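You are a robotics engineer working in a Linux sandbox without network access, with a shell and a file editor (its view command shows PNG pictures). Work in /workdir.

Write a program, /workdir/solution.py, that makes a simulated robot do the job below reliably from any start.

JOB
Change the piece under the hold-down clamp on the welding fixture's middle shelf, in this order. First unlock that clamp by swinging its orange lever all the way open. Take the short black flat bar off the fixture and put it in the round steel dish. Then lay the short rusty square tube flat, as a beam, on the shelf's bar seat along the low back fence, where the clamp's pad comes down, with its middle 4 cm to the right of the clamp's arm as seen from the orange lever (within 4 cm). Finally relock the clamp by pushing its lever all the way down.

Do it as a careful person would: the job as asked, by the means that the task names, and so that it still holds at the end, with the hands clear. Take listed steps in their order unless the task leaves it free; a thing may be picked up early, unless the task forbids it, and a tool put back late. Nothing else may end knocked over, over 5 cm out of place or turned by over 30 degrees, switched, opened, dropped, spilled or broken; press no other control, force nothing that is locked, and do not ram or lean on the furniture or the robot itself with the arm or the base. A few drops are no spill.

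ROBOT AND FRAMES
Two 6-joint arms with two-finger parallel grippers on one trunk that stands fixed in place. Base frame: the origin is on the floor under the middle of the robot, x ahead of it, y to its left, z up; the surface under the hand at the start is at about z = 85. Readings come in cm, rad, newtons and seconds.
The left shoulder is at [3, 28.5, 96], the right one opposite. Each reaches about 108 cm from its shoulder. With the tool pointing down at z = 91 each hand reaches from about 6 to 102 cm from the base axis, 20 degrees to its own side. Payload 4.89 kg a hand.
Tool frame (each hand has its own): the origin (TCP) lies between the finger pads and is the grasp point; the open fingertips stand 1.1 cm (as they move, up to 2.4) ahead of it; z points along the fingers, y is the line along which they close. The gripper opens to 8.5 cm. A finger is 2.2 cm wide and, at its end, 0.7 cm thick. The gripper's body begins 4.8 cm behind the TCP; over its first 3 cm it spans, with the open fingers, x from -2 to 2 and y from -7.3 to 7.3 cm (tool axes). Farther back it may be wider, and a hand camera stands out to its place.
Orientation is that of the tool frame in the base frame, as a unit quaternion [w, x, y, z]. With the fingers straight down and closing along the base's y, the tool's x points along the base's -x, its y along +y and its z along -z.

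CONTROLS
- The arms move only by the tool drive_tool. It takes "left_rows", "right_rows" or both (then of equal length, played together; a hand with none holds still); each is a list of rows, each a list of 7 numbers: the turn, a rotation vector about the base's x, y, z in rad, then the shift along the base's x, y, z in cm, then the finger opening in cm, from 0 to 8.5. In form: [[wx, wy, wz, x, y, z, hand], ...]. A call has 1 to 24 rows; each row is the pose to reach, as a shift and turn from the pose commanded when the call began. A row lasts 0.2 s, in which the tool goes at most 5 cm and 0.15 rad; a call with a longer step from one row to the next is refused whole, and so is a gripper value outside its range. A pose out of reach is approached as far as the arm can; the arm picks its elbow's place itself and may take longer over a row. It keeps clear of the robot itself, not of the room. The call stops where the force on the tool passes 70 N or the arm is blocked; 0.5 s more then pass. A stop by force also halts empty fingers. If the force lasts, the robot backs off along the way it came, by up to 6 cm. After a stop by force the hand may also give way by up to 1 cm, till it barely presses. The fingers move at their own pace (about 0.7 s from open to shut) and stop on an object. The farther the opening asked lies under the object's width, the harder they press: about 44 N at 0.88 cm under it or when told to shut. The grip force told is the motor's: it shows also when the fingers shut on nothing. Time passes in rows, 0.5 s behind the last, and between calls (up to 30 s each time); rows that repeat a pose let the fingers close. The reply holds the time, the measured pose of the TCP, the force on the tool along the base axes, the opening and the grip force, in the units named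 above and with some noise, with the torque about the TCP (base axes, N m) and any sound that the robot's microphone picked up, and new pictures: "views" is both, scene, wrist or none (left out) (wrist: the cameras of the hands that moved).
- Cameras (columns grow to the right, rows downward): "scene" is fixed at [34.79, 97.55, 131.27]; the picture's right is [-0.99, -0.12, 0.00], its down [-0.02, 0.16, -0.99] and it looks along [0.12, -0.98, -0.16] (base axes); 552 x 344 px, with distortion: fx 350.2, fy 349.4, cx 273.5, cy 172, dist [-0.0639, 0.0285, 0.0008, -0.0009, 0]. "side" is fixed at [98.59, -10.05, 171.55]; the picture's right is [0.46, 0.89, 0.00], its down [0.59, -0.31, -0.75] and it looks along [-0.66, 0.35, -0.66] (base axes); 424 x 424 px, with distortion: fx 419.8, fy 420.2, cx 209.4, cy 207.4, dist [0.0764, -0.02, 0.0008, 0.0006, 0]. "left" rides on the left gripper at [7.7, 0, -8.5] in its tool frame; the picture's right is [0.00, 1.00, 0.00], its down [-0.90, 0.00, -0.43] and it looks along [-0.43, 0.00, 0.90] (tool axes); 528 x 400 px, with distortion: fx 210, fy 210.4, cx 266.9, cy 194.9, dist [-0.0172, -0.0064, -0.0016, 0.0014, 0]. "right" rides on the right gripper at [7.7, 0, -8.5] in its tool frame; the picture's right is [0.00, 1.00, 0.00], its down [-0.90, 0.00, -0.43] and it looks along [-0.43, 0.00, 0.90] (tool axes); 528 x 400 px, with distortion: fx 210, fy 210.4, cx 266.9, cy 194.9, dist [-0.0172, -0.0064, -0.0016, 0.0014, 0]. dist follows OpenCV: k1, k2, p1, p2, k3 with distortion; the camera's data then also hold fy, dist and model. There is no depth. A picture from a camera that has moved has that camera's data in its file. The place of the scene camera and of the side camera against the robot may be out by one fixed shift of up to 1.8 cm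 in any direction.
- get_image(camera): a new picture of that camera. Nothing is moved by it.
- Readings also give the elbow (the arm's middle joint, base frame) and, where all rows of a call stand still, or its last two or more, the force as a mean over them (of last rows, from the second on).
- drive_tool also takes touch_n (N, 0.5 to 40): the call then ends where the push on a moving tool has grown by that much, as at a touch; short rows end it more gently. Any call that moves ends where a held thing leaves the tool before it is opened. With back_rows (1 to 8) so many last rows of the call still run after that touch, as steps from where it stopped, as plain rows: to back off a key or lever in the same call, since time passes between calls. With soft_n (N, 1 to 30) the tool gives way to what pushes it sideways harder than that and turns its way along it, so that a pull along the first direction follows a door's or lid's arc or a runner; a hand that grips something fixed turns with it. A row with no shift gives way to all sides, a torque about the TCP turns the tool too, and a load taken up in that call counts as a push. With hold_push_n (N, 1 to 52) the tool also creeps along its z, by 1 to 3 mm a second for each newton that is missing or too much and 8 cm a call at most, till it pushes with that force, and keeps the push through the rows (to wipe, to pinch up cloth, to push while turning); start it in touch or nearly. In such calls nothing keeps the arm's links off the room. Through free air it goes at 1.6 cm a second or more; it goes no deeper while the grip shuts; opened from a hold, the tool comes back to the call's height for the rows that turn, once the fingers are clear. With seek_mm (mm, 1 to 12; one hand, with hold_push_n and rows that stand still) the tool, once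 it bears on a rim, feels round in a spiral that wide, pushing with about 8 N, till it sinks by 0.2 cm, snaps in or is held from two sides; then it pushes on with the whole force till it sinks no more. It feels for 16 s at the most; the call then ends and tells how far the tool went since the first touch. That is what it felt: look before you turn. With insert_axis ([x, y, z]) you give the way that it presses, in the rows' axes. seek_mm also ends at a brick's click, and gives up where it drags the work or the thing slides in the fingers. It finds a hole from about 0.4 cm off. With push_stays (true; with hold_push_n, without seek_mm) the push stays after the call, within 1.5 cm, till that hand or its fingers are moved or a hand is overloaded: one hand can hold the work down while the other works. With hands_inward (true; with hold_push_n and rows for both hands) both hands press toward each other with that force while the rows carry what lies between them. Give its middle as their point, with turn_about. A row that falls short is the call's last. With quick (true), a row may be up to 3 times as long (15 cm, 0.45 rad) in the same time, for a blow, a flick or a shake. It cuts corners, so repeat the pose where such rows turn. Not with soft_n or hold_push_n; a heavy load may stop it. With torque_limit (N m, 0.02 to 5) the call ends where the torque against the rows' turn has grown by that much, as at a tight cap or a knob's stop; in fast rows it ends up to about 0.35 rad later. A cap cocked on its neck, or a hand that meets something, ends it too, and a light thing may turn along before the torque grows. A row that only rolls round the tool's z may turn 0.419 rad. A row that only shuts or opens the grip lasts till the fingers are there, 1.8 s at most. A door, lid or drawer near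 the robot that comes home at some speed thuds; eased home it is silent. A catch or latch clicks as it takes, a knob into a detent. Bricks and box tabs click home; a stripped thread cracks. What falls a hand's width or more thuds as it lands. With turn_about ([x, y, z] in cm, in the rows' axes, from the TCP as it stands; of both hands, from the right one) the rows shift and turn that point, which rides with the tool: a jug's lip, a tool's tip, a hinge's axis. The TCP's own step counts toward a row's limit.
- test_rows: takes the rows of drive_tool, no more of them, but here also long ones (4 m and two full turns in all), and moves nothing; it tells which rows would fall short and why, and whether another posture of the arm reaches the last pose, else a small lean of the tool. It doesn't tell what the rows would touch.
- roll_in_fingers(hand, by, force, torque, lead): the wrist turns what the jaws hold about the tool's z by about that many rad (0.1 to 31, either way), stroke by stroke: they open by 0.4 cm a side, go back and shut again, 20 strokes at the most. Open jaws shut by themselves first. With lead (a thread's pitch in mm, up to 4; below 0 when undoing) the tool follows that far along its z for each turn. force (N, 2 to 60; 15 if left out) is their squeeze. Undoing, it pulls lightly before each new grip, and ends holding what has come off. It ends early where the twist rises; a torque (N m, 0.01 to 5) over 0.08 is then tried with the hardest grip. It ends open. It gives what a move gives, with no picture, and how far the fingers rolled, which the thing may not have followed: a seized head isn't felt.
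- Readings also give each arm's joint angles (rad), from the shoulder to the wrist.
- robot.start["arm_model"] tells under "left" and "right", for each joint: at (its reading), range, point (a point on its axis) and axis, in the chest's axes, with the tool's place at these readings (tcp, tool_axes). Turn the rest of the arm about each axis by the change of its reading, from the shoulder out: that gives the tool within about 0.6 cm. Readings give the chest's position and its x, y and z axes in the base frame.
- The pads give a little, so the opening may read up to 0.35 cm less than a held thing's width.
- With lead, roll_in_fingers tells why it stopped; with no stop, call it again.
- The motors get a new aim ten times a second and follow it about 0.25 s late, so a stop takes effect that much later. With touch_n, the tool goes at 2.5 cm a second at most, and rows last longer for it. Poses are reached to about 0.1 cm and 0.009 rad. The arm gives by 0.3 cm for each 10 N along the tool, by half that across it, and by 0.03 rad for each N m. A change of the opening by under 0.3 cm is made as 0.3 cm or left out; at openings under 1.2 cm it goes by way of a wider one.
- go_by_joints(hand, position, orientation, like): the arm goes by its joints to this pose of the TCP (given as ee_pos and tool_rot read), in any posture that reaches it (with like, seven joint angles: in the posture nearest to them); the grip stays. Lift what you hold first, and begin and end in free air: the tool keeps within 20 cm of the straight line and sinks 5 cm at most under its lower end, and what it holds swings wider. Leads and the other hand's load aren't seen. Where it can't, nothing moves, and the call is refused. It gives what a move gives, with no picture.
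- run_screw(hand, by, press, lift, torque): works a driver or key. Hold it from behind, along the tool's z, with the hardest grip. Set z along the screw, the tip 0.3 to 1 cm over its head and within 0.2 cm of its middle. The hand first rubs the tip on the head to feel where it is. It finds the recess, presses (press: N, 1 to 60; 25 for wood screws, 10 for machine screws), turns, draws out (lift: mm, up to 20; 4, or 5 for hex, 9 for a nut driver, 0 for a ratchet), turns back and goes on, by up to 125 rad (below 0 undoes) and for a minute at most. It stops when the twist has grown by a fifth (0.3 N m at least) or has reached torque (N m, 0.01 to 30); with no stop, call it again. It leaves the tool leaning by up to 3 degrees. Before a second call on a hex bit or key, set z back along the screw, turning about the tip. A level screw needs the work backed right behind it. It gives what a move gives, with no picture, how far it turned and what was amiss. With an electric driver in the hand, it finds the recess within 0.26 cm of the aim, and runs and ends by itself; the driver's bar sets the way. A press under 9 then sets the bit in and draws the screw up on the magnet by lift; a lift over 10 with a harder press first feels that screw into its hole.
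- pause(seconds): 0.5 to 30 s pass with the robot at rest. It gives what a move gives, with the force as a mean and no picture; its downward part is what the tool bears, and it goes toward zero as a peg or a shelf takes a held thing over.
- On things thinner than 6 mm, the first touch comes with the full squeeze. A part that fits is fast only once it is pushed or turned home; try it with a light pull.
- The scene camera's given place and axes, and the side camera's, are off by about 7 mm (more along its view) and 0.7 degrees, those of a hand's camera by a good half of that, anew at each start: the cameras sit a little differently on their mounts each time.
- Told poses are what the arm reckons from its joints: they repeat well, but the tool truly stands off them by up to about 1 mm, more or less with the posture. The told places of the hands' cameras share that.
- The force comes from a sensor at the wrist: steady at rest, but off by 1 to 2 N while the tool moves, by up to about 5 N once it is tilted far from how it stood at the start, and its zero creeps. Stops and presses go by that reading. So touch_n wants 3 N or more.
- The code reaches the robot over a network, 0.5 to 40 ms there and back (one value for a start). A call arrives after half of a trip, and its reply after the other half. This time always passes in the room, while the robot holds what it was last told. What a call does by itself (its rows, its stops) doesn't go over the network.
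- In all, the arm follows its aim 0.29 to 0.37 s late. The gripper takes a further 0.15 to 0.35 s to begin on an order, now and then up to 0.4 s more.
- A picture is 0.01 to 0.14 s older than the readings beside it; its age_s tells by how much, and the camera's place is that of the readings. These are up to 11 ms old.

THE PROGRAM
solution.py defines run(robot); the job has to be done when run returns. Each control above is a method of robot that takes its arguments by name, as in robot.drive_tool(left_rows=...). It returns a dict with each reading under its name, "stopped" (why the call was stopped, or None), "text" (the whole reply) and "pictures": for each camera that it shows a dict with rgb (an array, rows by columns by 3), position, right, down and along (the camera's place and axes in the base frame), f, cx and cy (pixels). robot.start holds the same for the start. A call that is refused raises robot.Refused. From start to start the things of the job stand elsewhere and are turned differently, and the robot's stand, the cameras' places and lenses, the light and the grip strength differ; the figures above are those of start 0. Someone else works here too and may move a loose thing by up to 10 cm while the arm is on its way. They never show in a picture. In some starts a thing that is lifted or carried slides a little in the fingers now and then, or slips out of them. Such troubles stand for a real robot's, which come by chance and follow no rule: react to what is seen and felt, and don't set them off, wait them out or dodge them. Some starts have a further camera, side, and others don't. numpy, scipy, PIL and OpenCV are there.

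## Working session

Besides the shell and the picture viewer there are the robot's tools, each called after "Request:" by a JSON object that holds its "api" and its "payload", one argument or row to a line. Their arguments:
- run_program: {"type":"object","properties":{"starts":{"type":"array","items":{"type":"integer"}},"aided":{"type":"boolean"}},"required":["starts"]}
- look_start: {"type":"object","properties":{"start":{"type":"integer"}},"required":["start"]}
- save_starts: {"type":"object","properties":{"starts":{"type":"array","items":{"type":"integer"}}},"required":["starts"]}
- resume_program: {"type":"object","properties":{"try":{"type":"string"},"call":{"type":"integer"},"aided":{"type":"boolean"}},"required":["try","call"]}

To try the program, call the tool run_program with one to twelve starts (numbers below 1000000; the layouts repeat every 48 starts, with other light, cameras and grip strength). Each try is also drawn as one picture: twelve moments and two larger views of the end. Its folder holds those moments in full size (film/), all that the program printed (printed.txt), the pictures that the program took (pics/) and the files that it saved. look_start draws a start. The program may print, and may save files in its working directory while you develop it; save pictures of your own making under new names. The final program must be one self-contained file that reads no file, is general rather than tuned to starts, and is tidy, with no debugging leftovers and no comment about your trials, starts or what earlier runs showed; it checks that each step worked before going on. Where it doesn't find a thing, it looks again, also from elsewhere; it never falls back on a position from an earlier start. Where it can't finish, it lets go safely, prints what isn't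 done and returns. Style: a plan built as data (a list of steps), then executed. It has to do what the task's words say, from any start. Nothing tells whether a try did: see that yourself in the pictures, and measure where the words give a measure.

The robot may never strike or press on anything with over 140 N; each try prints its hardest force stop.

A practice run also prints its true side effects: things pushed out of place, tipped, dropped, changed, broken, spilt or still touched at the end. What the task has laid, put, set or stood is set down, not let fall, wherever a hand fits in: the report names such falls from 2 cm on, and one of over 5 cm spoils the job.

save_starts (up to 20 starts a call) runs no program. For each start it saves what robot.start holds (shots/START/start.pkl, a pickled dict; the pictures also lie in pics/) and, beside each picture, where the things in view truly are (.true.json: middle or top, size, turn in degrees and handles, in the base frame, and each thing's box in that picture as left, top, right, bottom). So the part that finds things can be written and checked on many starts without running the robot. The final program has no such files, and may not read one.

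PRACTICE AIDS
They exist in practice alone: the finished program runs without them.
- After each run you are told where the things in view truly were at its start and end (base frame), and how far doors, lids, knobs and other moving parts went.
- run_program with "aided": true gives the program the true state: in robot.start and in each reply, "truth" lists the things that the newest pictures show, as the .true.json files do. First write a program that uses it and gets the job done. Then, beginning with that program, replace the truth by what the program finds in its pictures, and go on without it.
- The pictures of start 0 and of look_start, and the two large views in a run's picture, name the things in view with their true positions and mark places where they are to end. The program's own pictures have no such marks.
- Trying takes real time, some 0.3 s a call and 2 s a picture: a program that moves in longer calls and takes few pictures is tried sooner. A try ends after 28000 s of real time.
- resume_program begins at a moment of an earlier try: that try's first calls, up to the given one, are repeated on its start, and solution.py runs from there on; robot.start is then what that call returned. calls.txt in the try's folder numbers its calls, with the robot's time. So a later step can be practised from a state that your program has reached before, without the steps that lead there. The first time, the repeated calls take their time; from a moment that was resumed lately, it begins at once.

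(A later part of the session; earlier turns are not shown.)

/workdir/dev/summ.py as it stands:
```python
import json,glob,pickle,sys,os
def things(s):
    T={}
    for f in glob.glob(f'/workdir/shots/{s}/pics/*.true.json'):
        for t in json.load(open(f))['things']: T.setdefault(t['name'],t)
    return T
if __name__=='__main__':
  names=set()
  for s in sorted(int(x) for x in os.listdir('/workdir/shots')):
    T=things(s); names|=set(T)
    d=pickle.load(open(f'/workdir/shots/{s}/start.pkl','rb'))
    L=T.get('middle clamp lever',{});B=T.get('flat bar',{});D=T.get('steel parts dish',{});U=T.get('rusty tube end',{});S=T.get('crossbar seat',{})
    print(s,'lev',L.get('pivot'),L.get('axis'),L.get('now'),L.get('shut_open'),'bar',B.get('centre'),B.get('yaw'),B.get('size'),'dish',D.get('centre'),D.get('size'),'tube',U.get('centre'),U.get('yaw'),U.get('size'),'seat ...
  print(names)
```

View /workdir/dev/s0_scene.png

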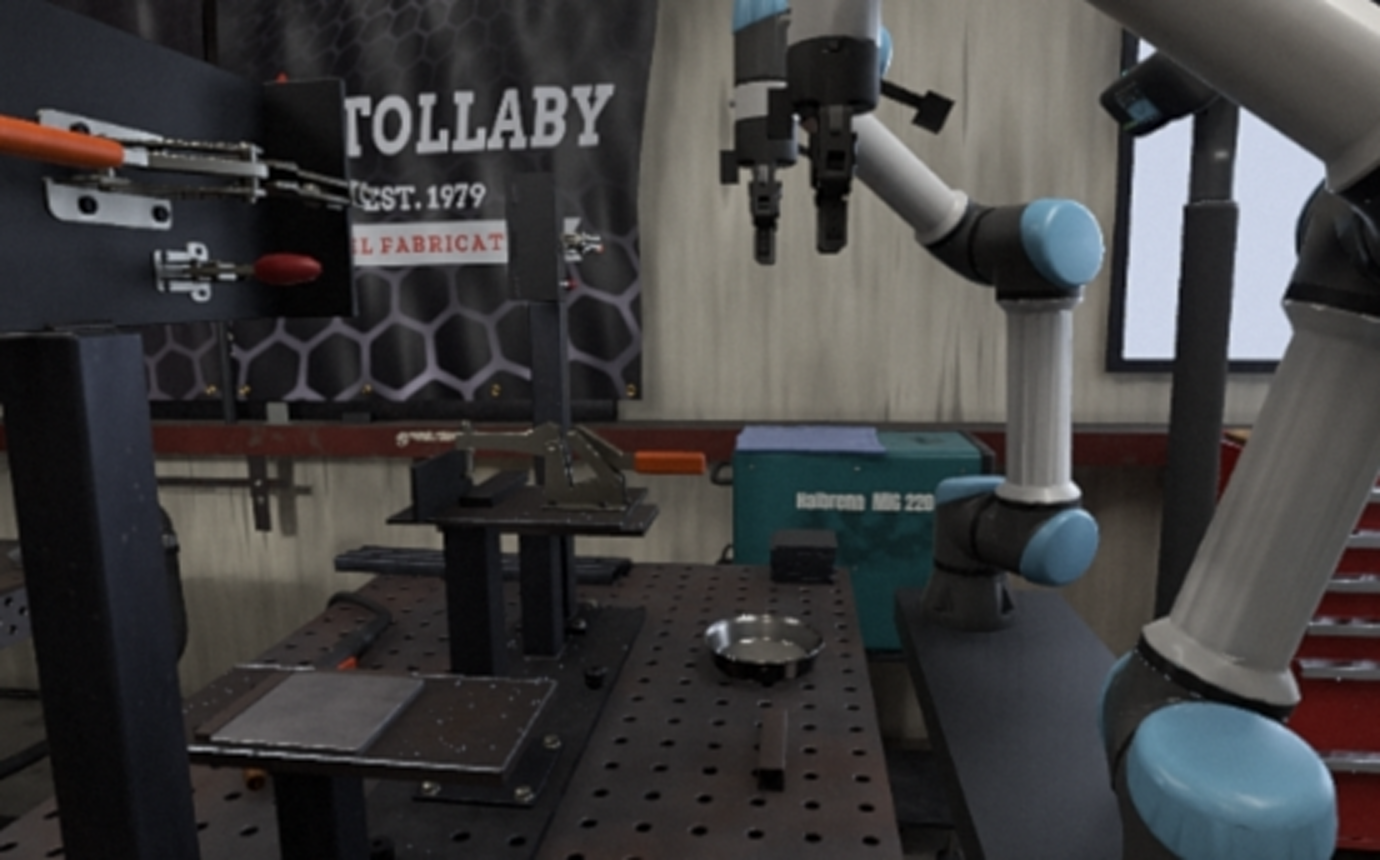

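View /workdir/dev/s0_left.png

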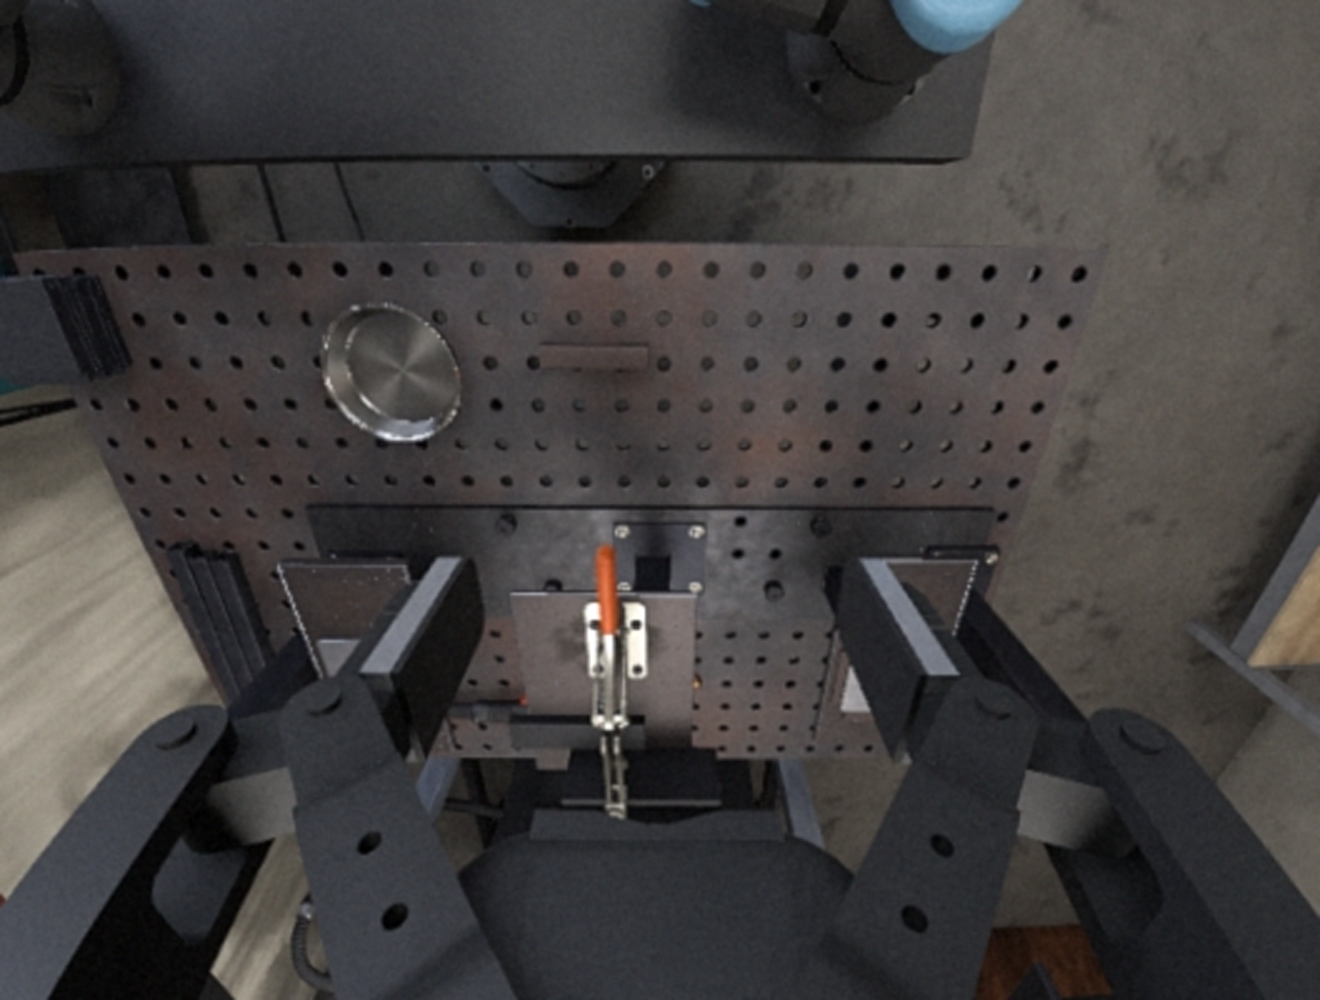

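View /workdir/dev/s0_side.png

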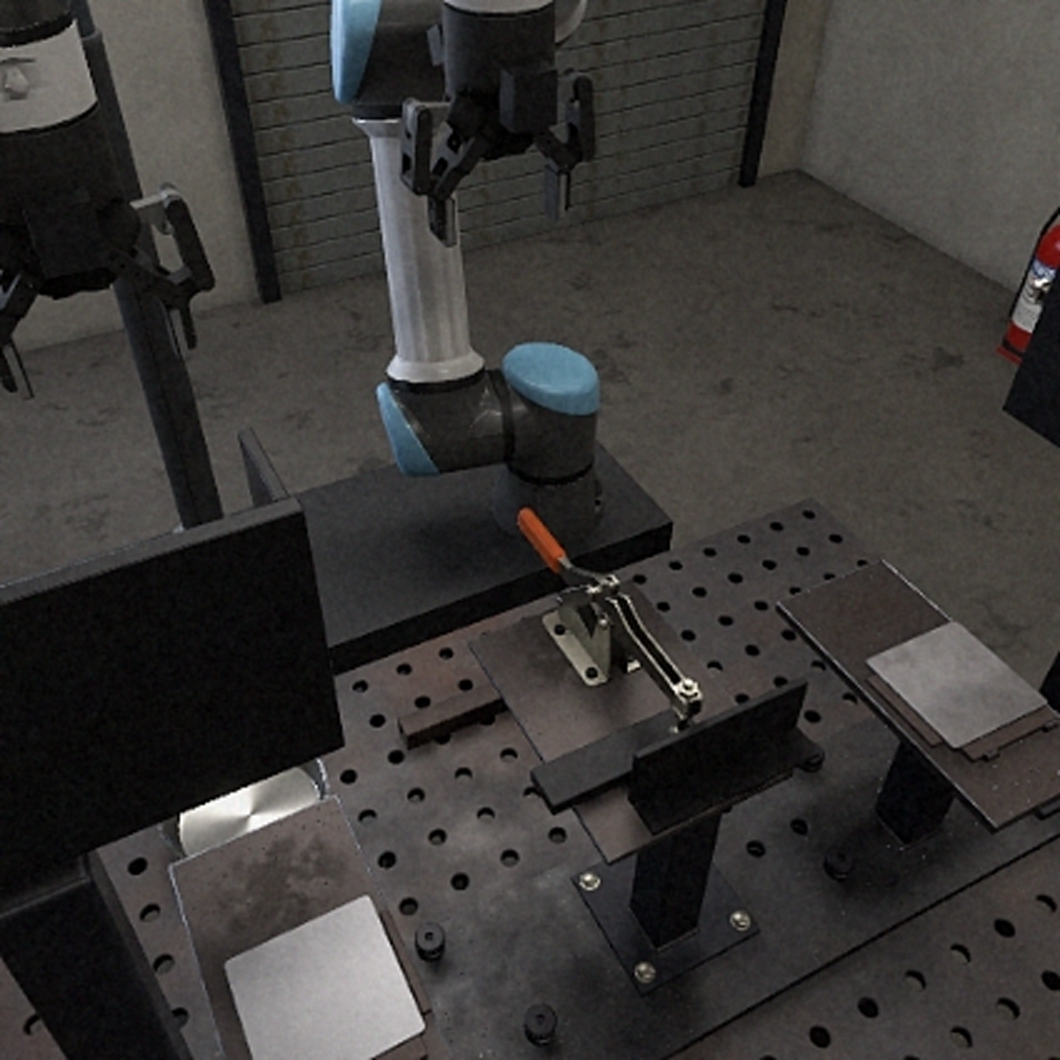

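View /workdir/dev/s0_right.png

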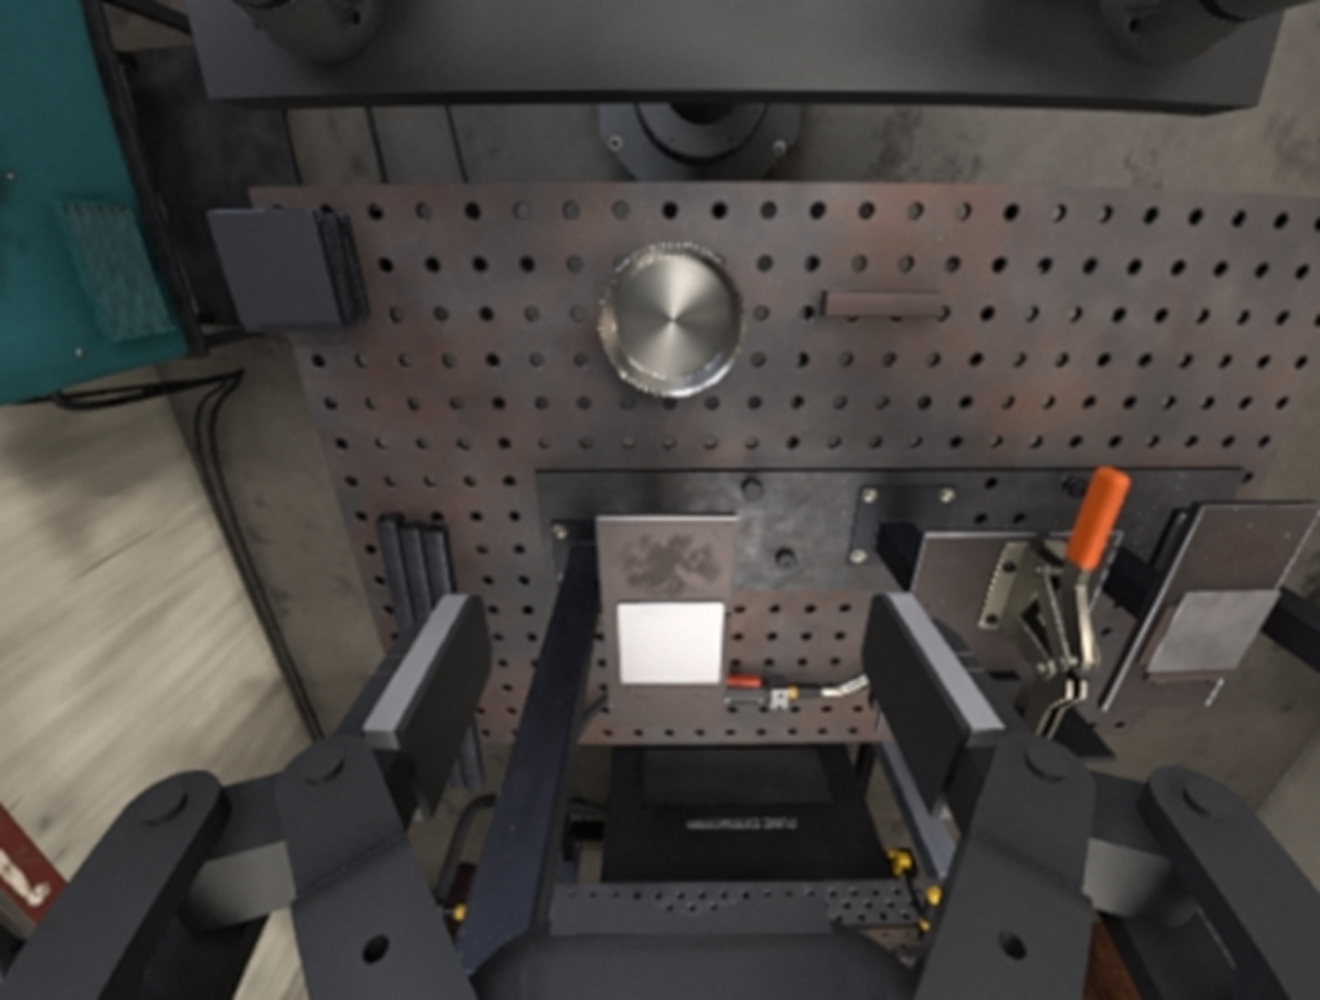

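```bash
cd /workdir; cat > dev/mont.py <<'E'
import cv2,numpy as np,sys
def mont(files,cols,out,scale=1.0,labels=None):
    ims=[cv2.imread(f) if isinstance(f,str) else f for f in files]
    h=max(i.shape[0] for i in ims);w=max(i.shape[1] for i in ims)
    rows=(len(ims)+cols-1)//cols
    M=np.zeros((rows*h,cols*w,3),np.uint8)
    for k,i in enumerate(ims):
        i=i.copy()
        if labels: cv2.putText(i,str(labels[k]),(4,16),cv2.FONT_HERSHEY_SIMPLEX,0.55,(0,255,255),1,cv2.LINE_AA)
        M[(k//cols)*h:(k//cols)*h+i.shape[0],(k%cols)*w:(k%cols)*w+i.shape[1]]=i
    if scale!=1: M=cv2.resize(M,None,fx=scale,fy=scale,interpolation=cv2.INTER_AREA if scale<1 else cv2.INTER_CUBIC)
    cv2.imwrite(out,M)
if __name__=='__main__':
    cam=sys.argv[1]; ss=[int(x) for x in sys.argv[3:]]
    mont([f'/workdir/shots/{s}/pics/000_{cam}.png' for s in ss],3,sys.argv[2],1.0,ss)
E
python3 dev/mont.py left dev/m1.png 1 2 3 5 8 10 13 17 18; python3 dev/mont.py scene dev/m2.png 1 2 3 5 8 10 13 17 18
python3 - <<'E'
import sys,pickle
sys.path.insert(0,'/workdir/dev')
from summ import things
for s in range(0,52):
    d=pickle.load(open(f'/workdir/shots/{s}/start.pkl','rb'))
    print(s,d['left_ee_pos'],d['left_tool_rot'],d['right_ee_pos'],d['right_tool_rot'],d['pictures']['scene']['position'],d['pictures']['side']['position'],d['pictures']['left']['f'],d['pictures']['left']['rgb'].shape)
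import json
for s in range(48):
    T=things(s)
    if 'welding fixture' in T: print(s,T['welding fixture']); break
for n in ['right clamp lever','left clamp lever','right push clamp plunger','left push clamp plunger']:
  for s in range(48):
    T=things(s)
    if n in T: print(s,T['middle clamp lever']['pivot'],T[n]); break
E
```

```text
0 [31.53, 22.58, 136.47] [0.0, 0.0, 1.0, 0.0] [38.03, -7.96, 136.53] [0.001, 0.001, 1.0, 0.002] [ 34.79  97.55 131.27] [ 98.59 -10.05 171.55] 210.0 (400, 528, 3)
1 [32.14, 21.73, 136.5] [0.0, 0.0, 1.0, 0.0] [38.02, -7.46, 136.46] [0.0, -0.001, 1.0, 0.001] [ 43.64 -66.24 150.37] [ 88.66  26.5  185.32] 210.0 (400, 528, 3)
2 [36.74, 29.91, 136.53] [0.0, 0.0, 1.0, 0.0] [38.34, -6.09, 136.46] [0.0, 0.001, 1.0, 0.0] [ 34.17 133.37 138.18] [123.74   7.29 172.39] 210.0 (400, 528, 3)
3 [32.81, 20.73, 136.5] [0.0, 0.0, 1.0, 0.0] [37.25, -10.99, 136.51] [0.0, 0.0, 1.0, 0.0] [ 76.27 -67.58 147.83] [ 78.16  79.39 163.91] 210.0 (400, 528, 3)
4 [32.27, 34.77, 136.48] [0.0, 0.001, 1.0, 0.0] [38.69, -2.92, 136.46] [0.0, 0.0, 1.0, 0.0] [ 28.47  99.33 135.37] [ 51.63 -60.6  160.1 ] 210.0 (400, 528, 3)
5 [32.87, 20.59, 136.49] [0.0, 0.001, 1.0, -0.001] [37.01, -11.64, 136.48] [0.0, 0.001, 1.0, 0.0] [ 73.79  89.73 130.34] [ 43.18 -75.75 167.9 ] 210.0 (400, 528, 3)
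6 [32.57, 21.06, 140.4] [-0.001, 0.0, 1.0, 0.0] [38.27, -6.59, 136.53] [0.0, 0.001, 1.0, 0.0] [ 10.95  78.53 134.7 ] [ 85.53  56.84 188.47] 210.0 (400, 528, 3)
7 [36.32, 30.53, 136.51] [0.0, 0.0, 1.0, 0.0] [38.76, 2.14, 136.46] [0.002, -0.001, 1.0, -0.001] [ 48.61 -73.97 150.13] [115.86  55.27 207.96] 210.0 (400, 528, 3)
8 [34.06, 32.94, 136.42] [0.0, 0.0, 1.0, 0.0] [38.72, -1.59, 136.51] [0.0, 0.0, 1.0, 0.0] [ 42.62  97.41 143.64] [163.93 -45.7  204.95] 210.0 (400, 528, 3)
9 [34.9, 32.2, 136.54] [0.001, -0.001, 1.0, 0.0] [38.59, -3.96, 136.47] [0.0, 0.0, 1.0, 0.0] [ 23.67 124.75 157.6 ] [101.2   31.59 175.63] 210.0 (400, 528, 3)
10 [35.86, 31.09, 136.52] [0.0, 0.0, 1.0, 0.0] [37.96, -7.91, 136.51] [0.0, 0.001, 1.0, 0.001] [ 91.38 -96.39 143.18] [106.66  12.09 162.94] 210.0 (400, 528, 3)
11 [33.95, 18.77, 136.52] [0.0, 0.0, 1.0, 0.0] [37.23, -10.84, 136.52] [0.001, 0.0, 1.0, 0.0] [ 68.36 -85.   135.59] [106.28  51.17 177.4 ] 210.0 (400, 528, 3)
12 [33.71, 19.21, 141.72] [0.0, 0.001, 1.0, 0.0] [38.56, -4.33, 138.98] [0.0, 0.0, 1.0, 0.0] [ 14.34 -75.97 143.13] [ 81.03  85.9  209.71] 210.0 (400, 528, 3)
13 [33.5, 19.6, 141.92] [0.0, 0.0, 1.0, 0.0] [37.97, -7.81, 136.55] [0.001, 0.001, 1.0, 0.001] [ 64.28  88.06 129.3 ] [ 97.73  30.91 182.47] 210.0 (400, 528, 3)
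14 [34.36, 18.05, 136.5] [0.0, 0.0, 1.0, 0.0] [37.58, -9.66, 136.46] [0.0, 0.0, 1.0, 0.0] [ 55.12  88.96 134.45] [ 40.98 -68.79 159.62] 210.0 (400, 528, 3)
15 [32.06, 21.94, 136.48] [0.0, 0.0, 1.0, 0.0] [38.42, -5.32, 138.56] [0.0, 0.0, 1.0, 0.0] [ 15.51 -63.33 144.46] [ 98.84 -89.33 175.6 ] 210.0 (400, 528, 3)
16 [34.65, 32.39, 140.35] [0.0, 0.0, 1.0, 0.0] [38.78, 2.01, 138.99] [0.0, 0.0, 1.0, 0.001] [ 34.76 100.15 141.84] [165.58  -5.47 213.17] 210.0 (400, 528, 3)
17 [33.48, 33.64, 136.46] [0.0, -0.001, 1.0, 0.001] [38.69, -2.66, 136.5] [-0.001, 0.001, 1.0, 0.0] [119.01  39.62 154.31] [168.82  54.23 214.41] 210.0 (400, 528, 3)
18 [33.94, 33.15, 136.49] [0.0, 0.0, 1.0, 0.0] [37.98, -8.04, 136.55] [0.001, 0.001, 1.0, 0.002] [ 61.79 101.56 146.8 ] [ 49.28 -45.81 182.32] 210.0 (400, 528, 3)
19 [34.11, 33.03, 136.45] [0.0, 0.0, 1.0, 0.0] [38.79, -1.36, 136.44] [0.0, 0.0, 1.0, 0.0] [ 33.82 100.59 148.57] [ 91.47  47.29 189.22] 210.0 (400, 528, 3)
20 [33.47, 19.63, 136.49] [0.0, 0.0, 1.0, 0.0] [37.53, -9.94, 136.45] [-0.001, -0.001, 1.0, -0.001] [ 46.44 122.75 156.97] [ 90.22  28.17 184.86] 210.0 (400, 528, 3)
21 [31.83, 22.11, 136.54] [0.0, 0.0, 1.0, 0.0] [38.79, -1.77, 136.51] [0.001, 0.0, 1.0, 0.0] [ 87.32 -93.08 140.16] [ 97.31   6.92 172.78] 210.0 (400, 528, 3)
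22 [36.15, 30.67, 136.52] [0.0, 0.0, 1.0, 0.0] [38.4, -5.68, 136.48] [0.0, 0.0, 1.0, 0.0] [ 68.29  92.17 140.73] [122.38  57.94 208.83] 210.0 (400, 528, 3)
23 [31.53, 22.68, 136.48] [0.0, 0.0, 1.0, 0.0] [38.52, -4.47, 136.5] [0.0, 0.0, 1.0, 0.0] [130.65 -14.75 153.16] [ 41.59 -57.87 174.31] 210.0 (400, 528, 3)
24 [31.99, 22.1, 136.45] [0.0, -0.002, 1.0, 0.001] [38.66, -3.37, 136.48] [0.0, 0.001, 1.0, 0.0] [ 40.33 -78.58 136.32] [ 61.68  60.23 183.92] 210.0 (400, 528, 3)
25 [35.88, 31.12, 139.33] [0.0, 0.0, 1.0, 0.0] [38.11, -7.19, 136.53] [0.0, 0.0, 1.0, 0.0] [ 59.95 -74.88 152.29] [ 36.14  90.08 160.55] 210.0 (400, 528, 3)
26 [33.19, 33.86, 136.49] [0.0, 0.0, 1.0, 0.0] [38.39, -5.69, 136.49] [0.0, 0.001, 1.0, 0.0] [ 37.53  99.62 145.72] [ 78.77  89.03 210.58] 210.0 (400, 528, 3)
27 [37.16, 29.47, 140.29] [0.0, 0.0, 1.0, 0.0] [38.25, -6.66, 136.47] [0.0, 0.0, 1.0, 0.0] [ 35.36  95.65 132.79] [ 89.52  17.34 184.22] 210.0 (400, 528, 3)
28 [31.91, 22.07, 140.34] [0.0, 0.0, 1.0, 0.0] [37.91, -8.18, 138.73] [0.002, 0.0, 1.0, -0.001] [ 77.35  91.1  145.89] [103.35  47.49 186.92] 210.0 (400, 528, 3)
29 [32.35, 21.44, 138.51] [0.001, -0.001, 1.0, 0.0] [36.82, -12.22, 136.47] [0.0, 0.0, 1.0, 0.0] [  2.85 112.1  154.99] [ 66.69  73.19 171.13] 210.0 (400, 528, 3)
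30 [35.04, 31.95, 136.53] [0.001, 0.001, 1.0, 0.0] [38.8, -0.08, 136.5] [0.0, 0.0, 1.0, 0.0] [ 88.84 -92.36 138.34] [ 46.76  76.44 172.5 ] 210.0 (400, 528, 3)
31 [37.28, 29.19, 136.47] [-0.001, 0.002, 1.0, 0.0] [38.55, -4.36, 136.54] [0.001, 0.0, 1.0, 0.0] [ 62.5  -67.48 151.98] [120.09   9.31 159.67] 210.0 (400, 528, 3)
32 [34.8, 32.25, 139.88] [0.0, 0.0, 1.0, 0.0] [38.75, -2.17, 136.5] [0.0, -0.001, 1.0, 0.0] [ 49.08  92.72 138.33] [ 63.44  56.03 187.2 ] 210.0 (400, 528, 3)
33 [35.41, 31.59, 136.51] [0.0, 0.0, 1.0, 0.0] [38.3, -6.33, 136.51] [0.0, 0.0, 1.0, 0.0] [ 55.7   94.86 133.03] [ 89.12 -67.4  199.89] 210.0 (400, 528, 3)
34 [34.4, 32.63, 140.85] [0.0, 0.0, 1.0, 0.0] [38.74, 1.21, 138.57] [0.0, 0.0, 1.0, -0.001] [ 41.76  98.03 142.81] [123.08  42.66 198.23] 210.0 (400, 528, 3)
35 [32.35, 21.4, 136.51] [0.0, 0.0, 1.0, 0.0] [38.0, -7.63, 136.53] [0.001, 0.001, 1.0, 0.001] [ -0.34  84.14 137.37] [ 90.    40.19 185.5 ] 210.0 (400, 528, 3)
36 [33.37, 19.79, 136.54] [0.001, 0.001, 1.0, 0.0] [38.31, -5.7, 136.5] [0.0, 0.0, 1.0, 0.001] [ 53.42 -74.59 149.17] [132.21 -54.67 175.49] 210.0 (400, 528, 3)
37 [33.65, 19.3, 136.48] [0.0, 0.001, 1.0, 0.0] [37.26, -10.79, 136.5] [0.0, 0.0, 1.0, 0.0] [ 42.3  -75.76 131.74] [ 59.26  57.46 176.65] 210.0 (400, 528, 3)
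38 [34.55, 32.52, 136.5] [0.0, 0.0, 1.0, 0.0] [38.31, -5.97, 140.03] [-0.001, 0.0, 1.0, 0.001] [ 32.99  97.42 130.79] [ 91.74  52.64 169.92] 210.0 (400, 528, 3)
39 [34.25, 32.79, 136.5] [0.0, 0.0, 1.0, 0.0] [38.31, -6.14, 139.46] [0.0, 0.001, 1.0, 0.0] [ 49.79  94.09 133.43] [ 83.17  30.16 188.17] 210.0 (400, 528, 3)
40 [34.26, 18.27, 136.48] [0.0, 0.0, 1.0, 0.0] [37.87, -8.57, 136.49] [0.0, 0.001, 1.0, 0.0] [ 62.99  91.68 131.62] [114.37  25.08 188.14] 210.0 (400, 528, 3)
41 [32.91, 34.23, 136.45] [-0.001, 0.0, 1.0, 0.0] [38.32, -5.99, 136.49] [0.0, 0.0, 1.0, 0.0] [ 61.9  -78.69 140.45] [103.86 -26.27 176.28] 210.0 (400, 528, 3)
42 [33.79, 33.22, 140.27] [0.0, 0.001, 1.0, 0.0] [38.45, -5.1, 136.49] [0.0, 0.0, 1.0, 0.0] [ 24.74  97.09 141.27] [ 46.76 -50.33 185.16] 210.0 (400, 528, 3)
43 [33.03, 20.36, 140.73] [0.0, 0.0, 1.0, 0.0] [37.92, -8.32, 136.45] [0.0, 0.0, 1.0, 0.0] [ 73.41 -68.01 147.94] [ 40.1   63.3  184.06] 210.0 (400, 528, 3)
44 [31.54, 22.57, 141.84] [0.0, 0.0, 1.0, 0.0] [37.6, -9.65, 136.5] [0.0, 0.001, 1.0, 0.0] [ 82.64 -66.18 132.34] [ 83.37  36.48 184.2 ] 210.0 (400, 528, 3)
45 [36.86, 29.82, 139.95] [0.0, 0.001, 1.0, -0.001] [38.34, -5.91, 136.5] [0.0, 0.0, 1.0, 0.0] [  41.14 -110.71  134.18] [ 82.23  30.14 185.88] 210.0 (400, 528, 3)
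46 [36.93, 29.67, 136.6] [0.002, 0.0, 1.0, -0.001] [38.19, -6.99, 136.4] [-0.001, 0.0, 1.0, -0.001] [ 66.41 -74.35 148.96] [ 86.3   67.39 179.8 ] 210.0 (400, 528, 3)
47 [31.37, 22.85, 136.51] [0.0, 0.0, 1.0, 0.0] [38.64, -3.1, 136.55] [0.0, 0.0, 1.0, 0.0] [ 28.15 124.91 155.57] [ 56.    56.54 190.43] 210.0 (400, 528, 3)
48 [34.39, 32.65, 136.51] [0.0, -0.001, 1.0, 0.0] [38.73, -1.41, 136.49] [0.0, -0.002, 1.0, 0.0] [ 50.52  94.18 142.5 ] [102.45 -16.69 163.19] 210.0 (400, 528, 3)
49 [36.89, 29.78, 136.48] [0.0, 0.0, 1.0, 0.0] [38.39, -5.5, 136.44] [0.0, 0.0, 1.0, 0.0] [ 54.35  90.23 144.06] [ 26.19 149.6  194.73] 210.0 (400, 528, 3)
50 [32.6, 21.01, 136.52] [0.001, 0.0, 1.0, 0.0] [38.36, -5.82, 136.48] [0.0, 0.0, 1.0, 0.0] [ 23.25  95.3  132.82] [134.24 -29.62 203.  ] 210.0 (400, 528, 3)
51 [34.76, 17.15, 138.85] [0.0, 0.001, 1.0, 0.0] [37.35, -10.55, 136.51] [0.0, 0.0, 1.0, 0.0] [ 80.2   92.04 132.26] [ 55.82 -57.07 166.59] 210.0 (400, 528, 3)
8 {'name': 'welding fixture', 'centre': [58.7, 24.8, 115.6], 'size': [95.0, 28.7, 61.3], 'yaw': -90.0, 'tilt': 0, 'foot_top_z': [85.0, 146.3], 'box': [87, 109, 428, 398]}
1 [54.9, 13.8, 119.1] {'name': 'right clamp lever', 'centre': [62.9, -29.5, 138.7], 'handles': [[63.2, -31.9, 138.7]], 'moves': 'turns', 'axis': [0.0, 0.0, -1.0], 'pivot': [60.5, -22.4, 138.7], 'now': -0.0, 'shut_open': [0.0, 58.0]}
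8 [49.9, 23.8, 119.1] {'name': 'left clamp lever', 'centre': [57.9, 69.7, 138.1], 'handles': [[58.2, 72.1, 138.1]], 'moves': 'turns', 'axis': [0.0, 0.0, 1.0], 'pivot': [55.5, 62.6, 138.1], 'now': -0.0, 'shut_open': [0.0, 58.0]}
1 [54.9, 13.8, 119.1] {'name': 'right push clamp plunger', 'centre': [66.1, -15.6, 133.5], 'moves': 'slides', 'axis': [0.0, -1.0, 0.0], 'now': 0.0, 'shut_open': [-0.1, 1.4]}
1 [54.9, 13.8, 119.1] {'name': 'left push clamp plunger', 'centre': [66.1, 47.0, 133.6], 'moves': 'slides', 'axis': [0.0, 1.0, 0.0], 'now': 1.21, 'shut_open': [-0.1, 1.4]}
```

View /workdir/dev/m1.png

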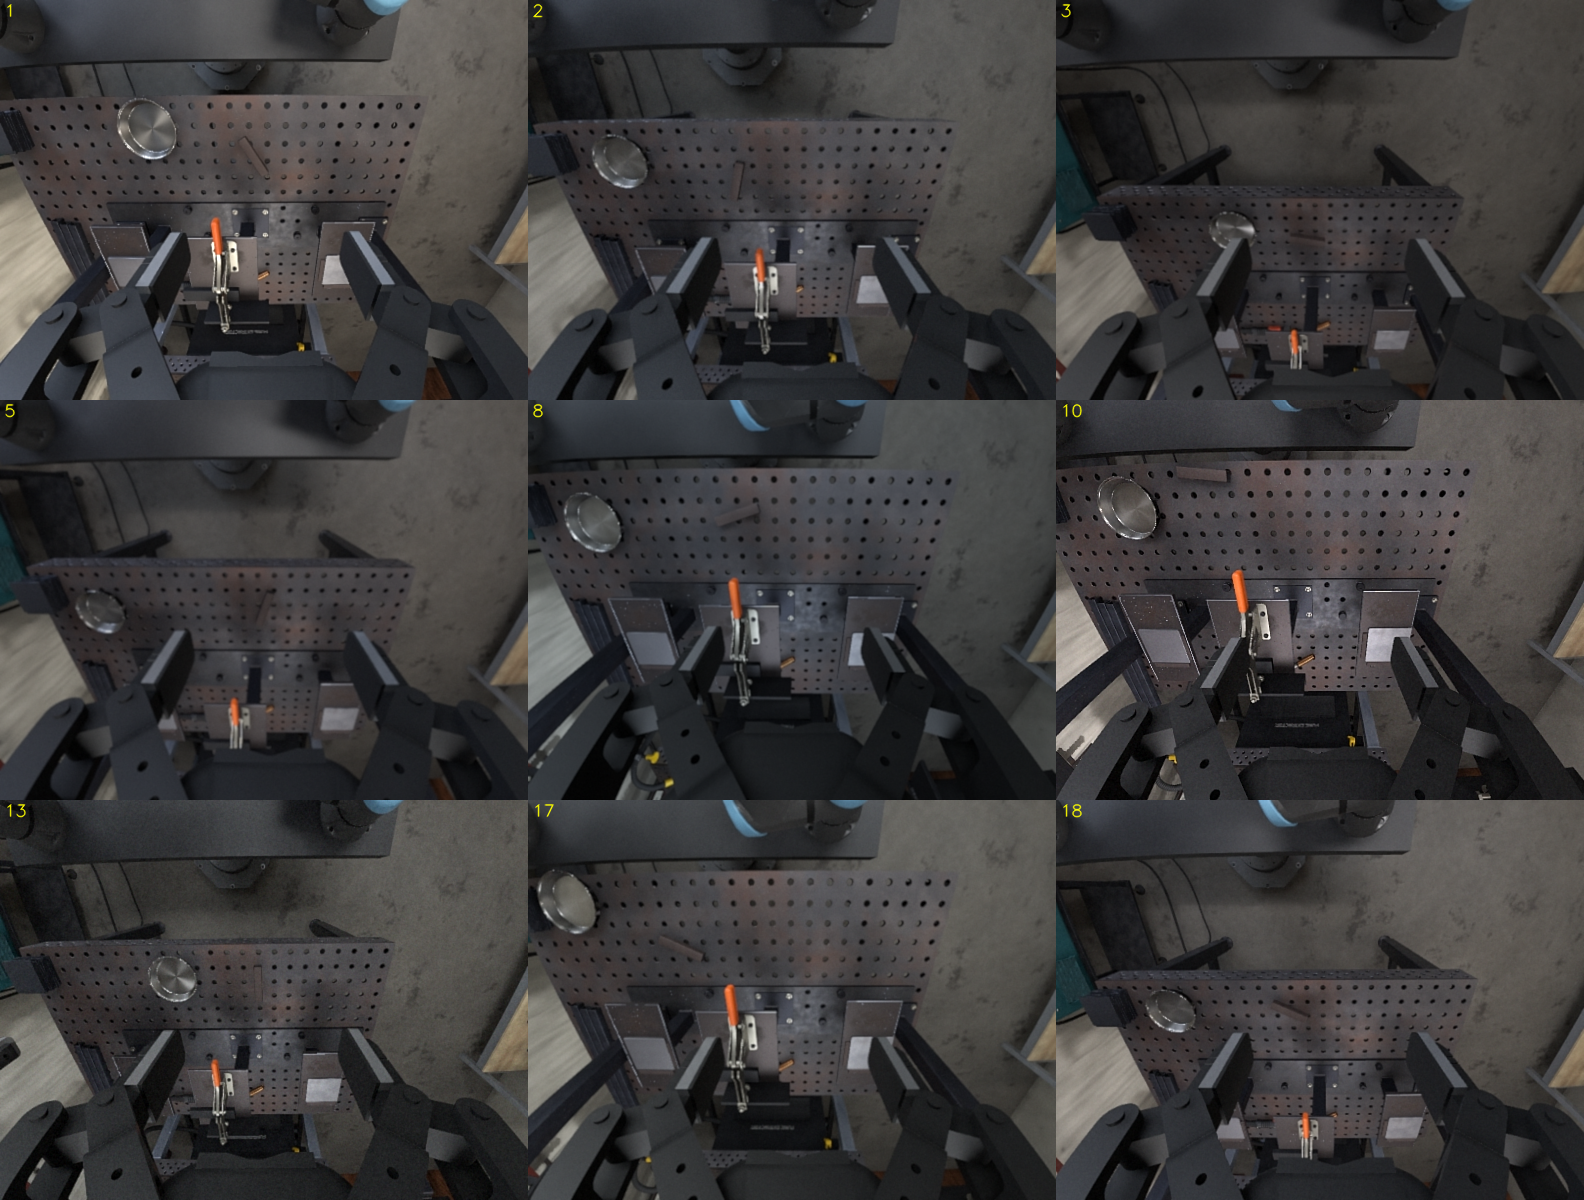

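View /workdir/dev/m2.png

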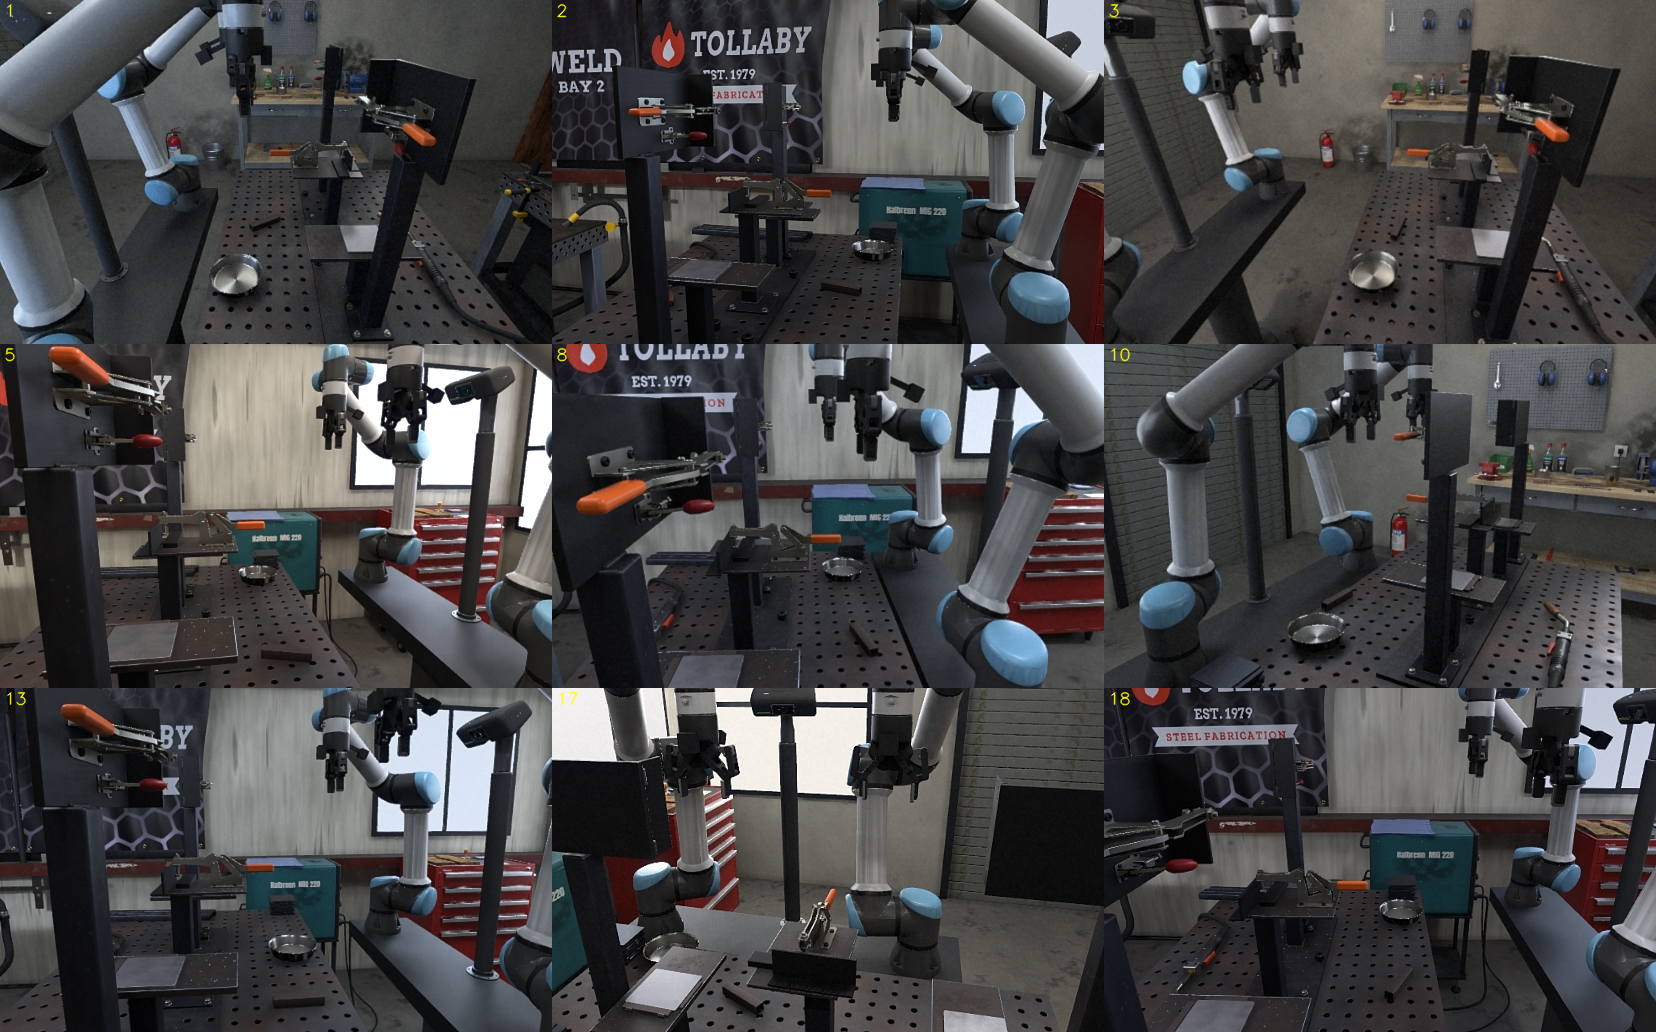

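```bash
cd /workdir; cat > dev/base.py <<'E'
import numpy as np, time, os
from scipy.spatial.transform import Rotation as Rot
DOWN=np.diag([-1.,1.,-1.])
def rx(a): return Rot.from_euler('x',a,degrees=True).as_matrix()
def ry(a): return Rot.from_euler('y',a,degrees=True).as_matrix()
def rz(a): return Rot.from_euler('z',a,degrees=True).as_matrix()
def qmat(q): return Rot.from_quat([q[1],q[2],q[3],q[0]]).as_matrix()
class Hand:
    def __init__(s,robot,side):
        s.robot=robot; s.side=side; s.take(robot.start); s.open=min(8.5,robot.start[side+'_grip_width'])
        s.cp=s.p.copy(); s.cR=s.R.copy()
    def take(s,r):
        s.r=r; s.p=np.array(r[s.side+'_ee_pos'],float); s.R=qmat(r[s.side+'_tool_rot'])
        s.f=np.array(r[s.side+'_ft_force']); s.t=np.array(r[s.side+'_torque']); s.w=r[s.side+'_grip_width']; s.q=np.array(r[s.side+'_joint angles'])
    def play(s,poses,opening=None,**kw):
        if opening is not None: s.open=opening
        for i in range(0,len(poses),24):
            ch=poses[i:i+24]
            rows=[[*map(float,Rot.from_matrix(R@s.cR.T).as_rotvec()),*map(float,p-s.cp),float(s.open)] for p,R in ch]
            r=s.robot.drive_tool(**{s.side+'_rows':rows},**kw); s.take(r)
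            s.cp,s.cR=ch[-1][0].copy(),ch[-1][1].copy()
            if r['stopped'] or np.linalg.norm(s.cp-s.p)>1.0:
                print('  STOP',r['stopped'],'short',np.round(s.cp-s.p,2)); s.cp=s.p.copy(); s.cR=s.R.copy(); break
        return r
    def line(s,p,R=None,step=4.0,turn=0.13,p0=None,R0=None):
        p=np.array(p,float); p0=s.cp if p0 is None else p0; R0=s.cR if R0 is None else R0; R=R0 if R is None else R
        w=Rot.from_matrix(R@R0.T).as_rotvec()
        n=max(1,int(np.ceil(max(np.linalg.norm(p-p0)/step,np.linalg.norm(w)/turn))))
        return [(p0+(p-p0)*k/n,Rot.from_rotvec(w*k/n).as_matrix()@R0) for k in range(1,n+1)]
    def go(s,p,R=None,opening=None,step=4.0,**kw):
        return s.play(s.line(p,R,step),opening,**kw)
    def grip(s,o,**kw): return s.play([(s.cp,s.cR)],o,**kw)
    def log(s,tag):
        print(tag,'p',s.p,'err',np.round(s.p-s.cp,2),'f',s.f,'t',s.t,'w',s.w,'ff',s.r[s.side+'_finger_force'],'q',s.q,'clk',s.r['clock'])
E
cat dev/base.py > solution.py; cat >> solution.py <<'E'
def run(robot):
    print(os.getcwd(), os.path.exists('/workdir/dev/base.py'))
    T={t['name']:t for t in robot.start['truth']}
    P=np.array(T['middle clamp lever']['pivot']); print(P)
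    L=Hand(robot,'left'); Rr=Hand(robot,'right')
    Rr.go([30,-30,136]); Rr.log('park')
    def shot(tag,p,R):
        L.go(p,R); r=robot.get_image(camera='left'); L.log(tag); return r
    r=shot('a',P+[0,0,13],DOWN); print(r['text']); print(r.keys())
    shot('b',P+[0,-5,8],ry(20)@DOWN)
    shot('c',P+[8,-5,10],ry(25)@DOWN)
    shot('d',P+[5,-7,10],rz(90)@DOWN)
    shot('e',P+[9,-7,4],rz(90)@DOWN)
    L.go(P+[0,-12,8])
    shot('f',P+[0,-13,2],rx(35)@rz(90)@DOWN)
    L.go(P+[-8,-10,12],rz(90)@DOWN)
    shot('g',P+[-20,0,10],ry(-30)@DOWN)
    shot('h',P+[-18,0,-2],ry(-45)@DOWN)
    L.go(P+[-22,0,5],DOWN)
    U=np.array(T['rusty tube end']['centre'])
    shot('i',U+[0,0,20],DOWN)
    shot('j',U+[0,0,10],DOWN)
    D=np.array(T['steel parts dish']['centre'])
    shot('k',D+[0,0,15],DOWN)
    robot.get_image(camera='scene')
E
```

```text
(no output)
```

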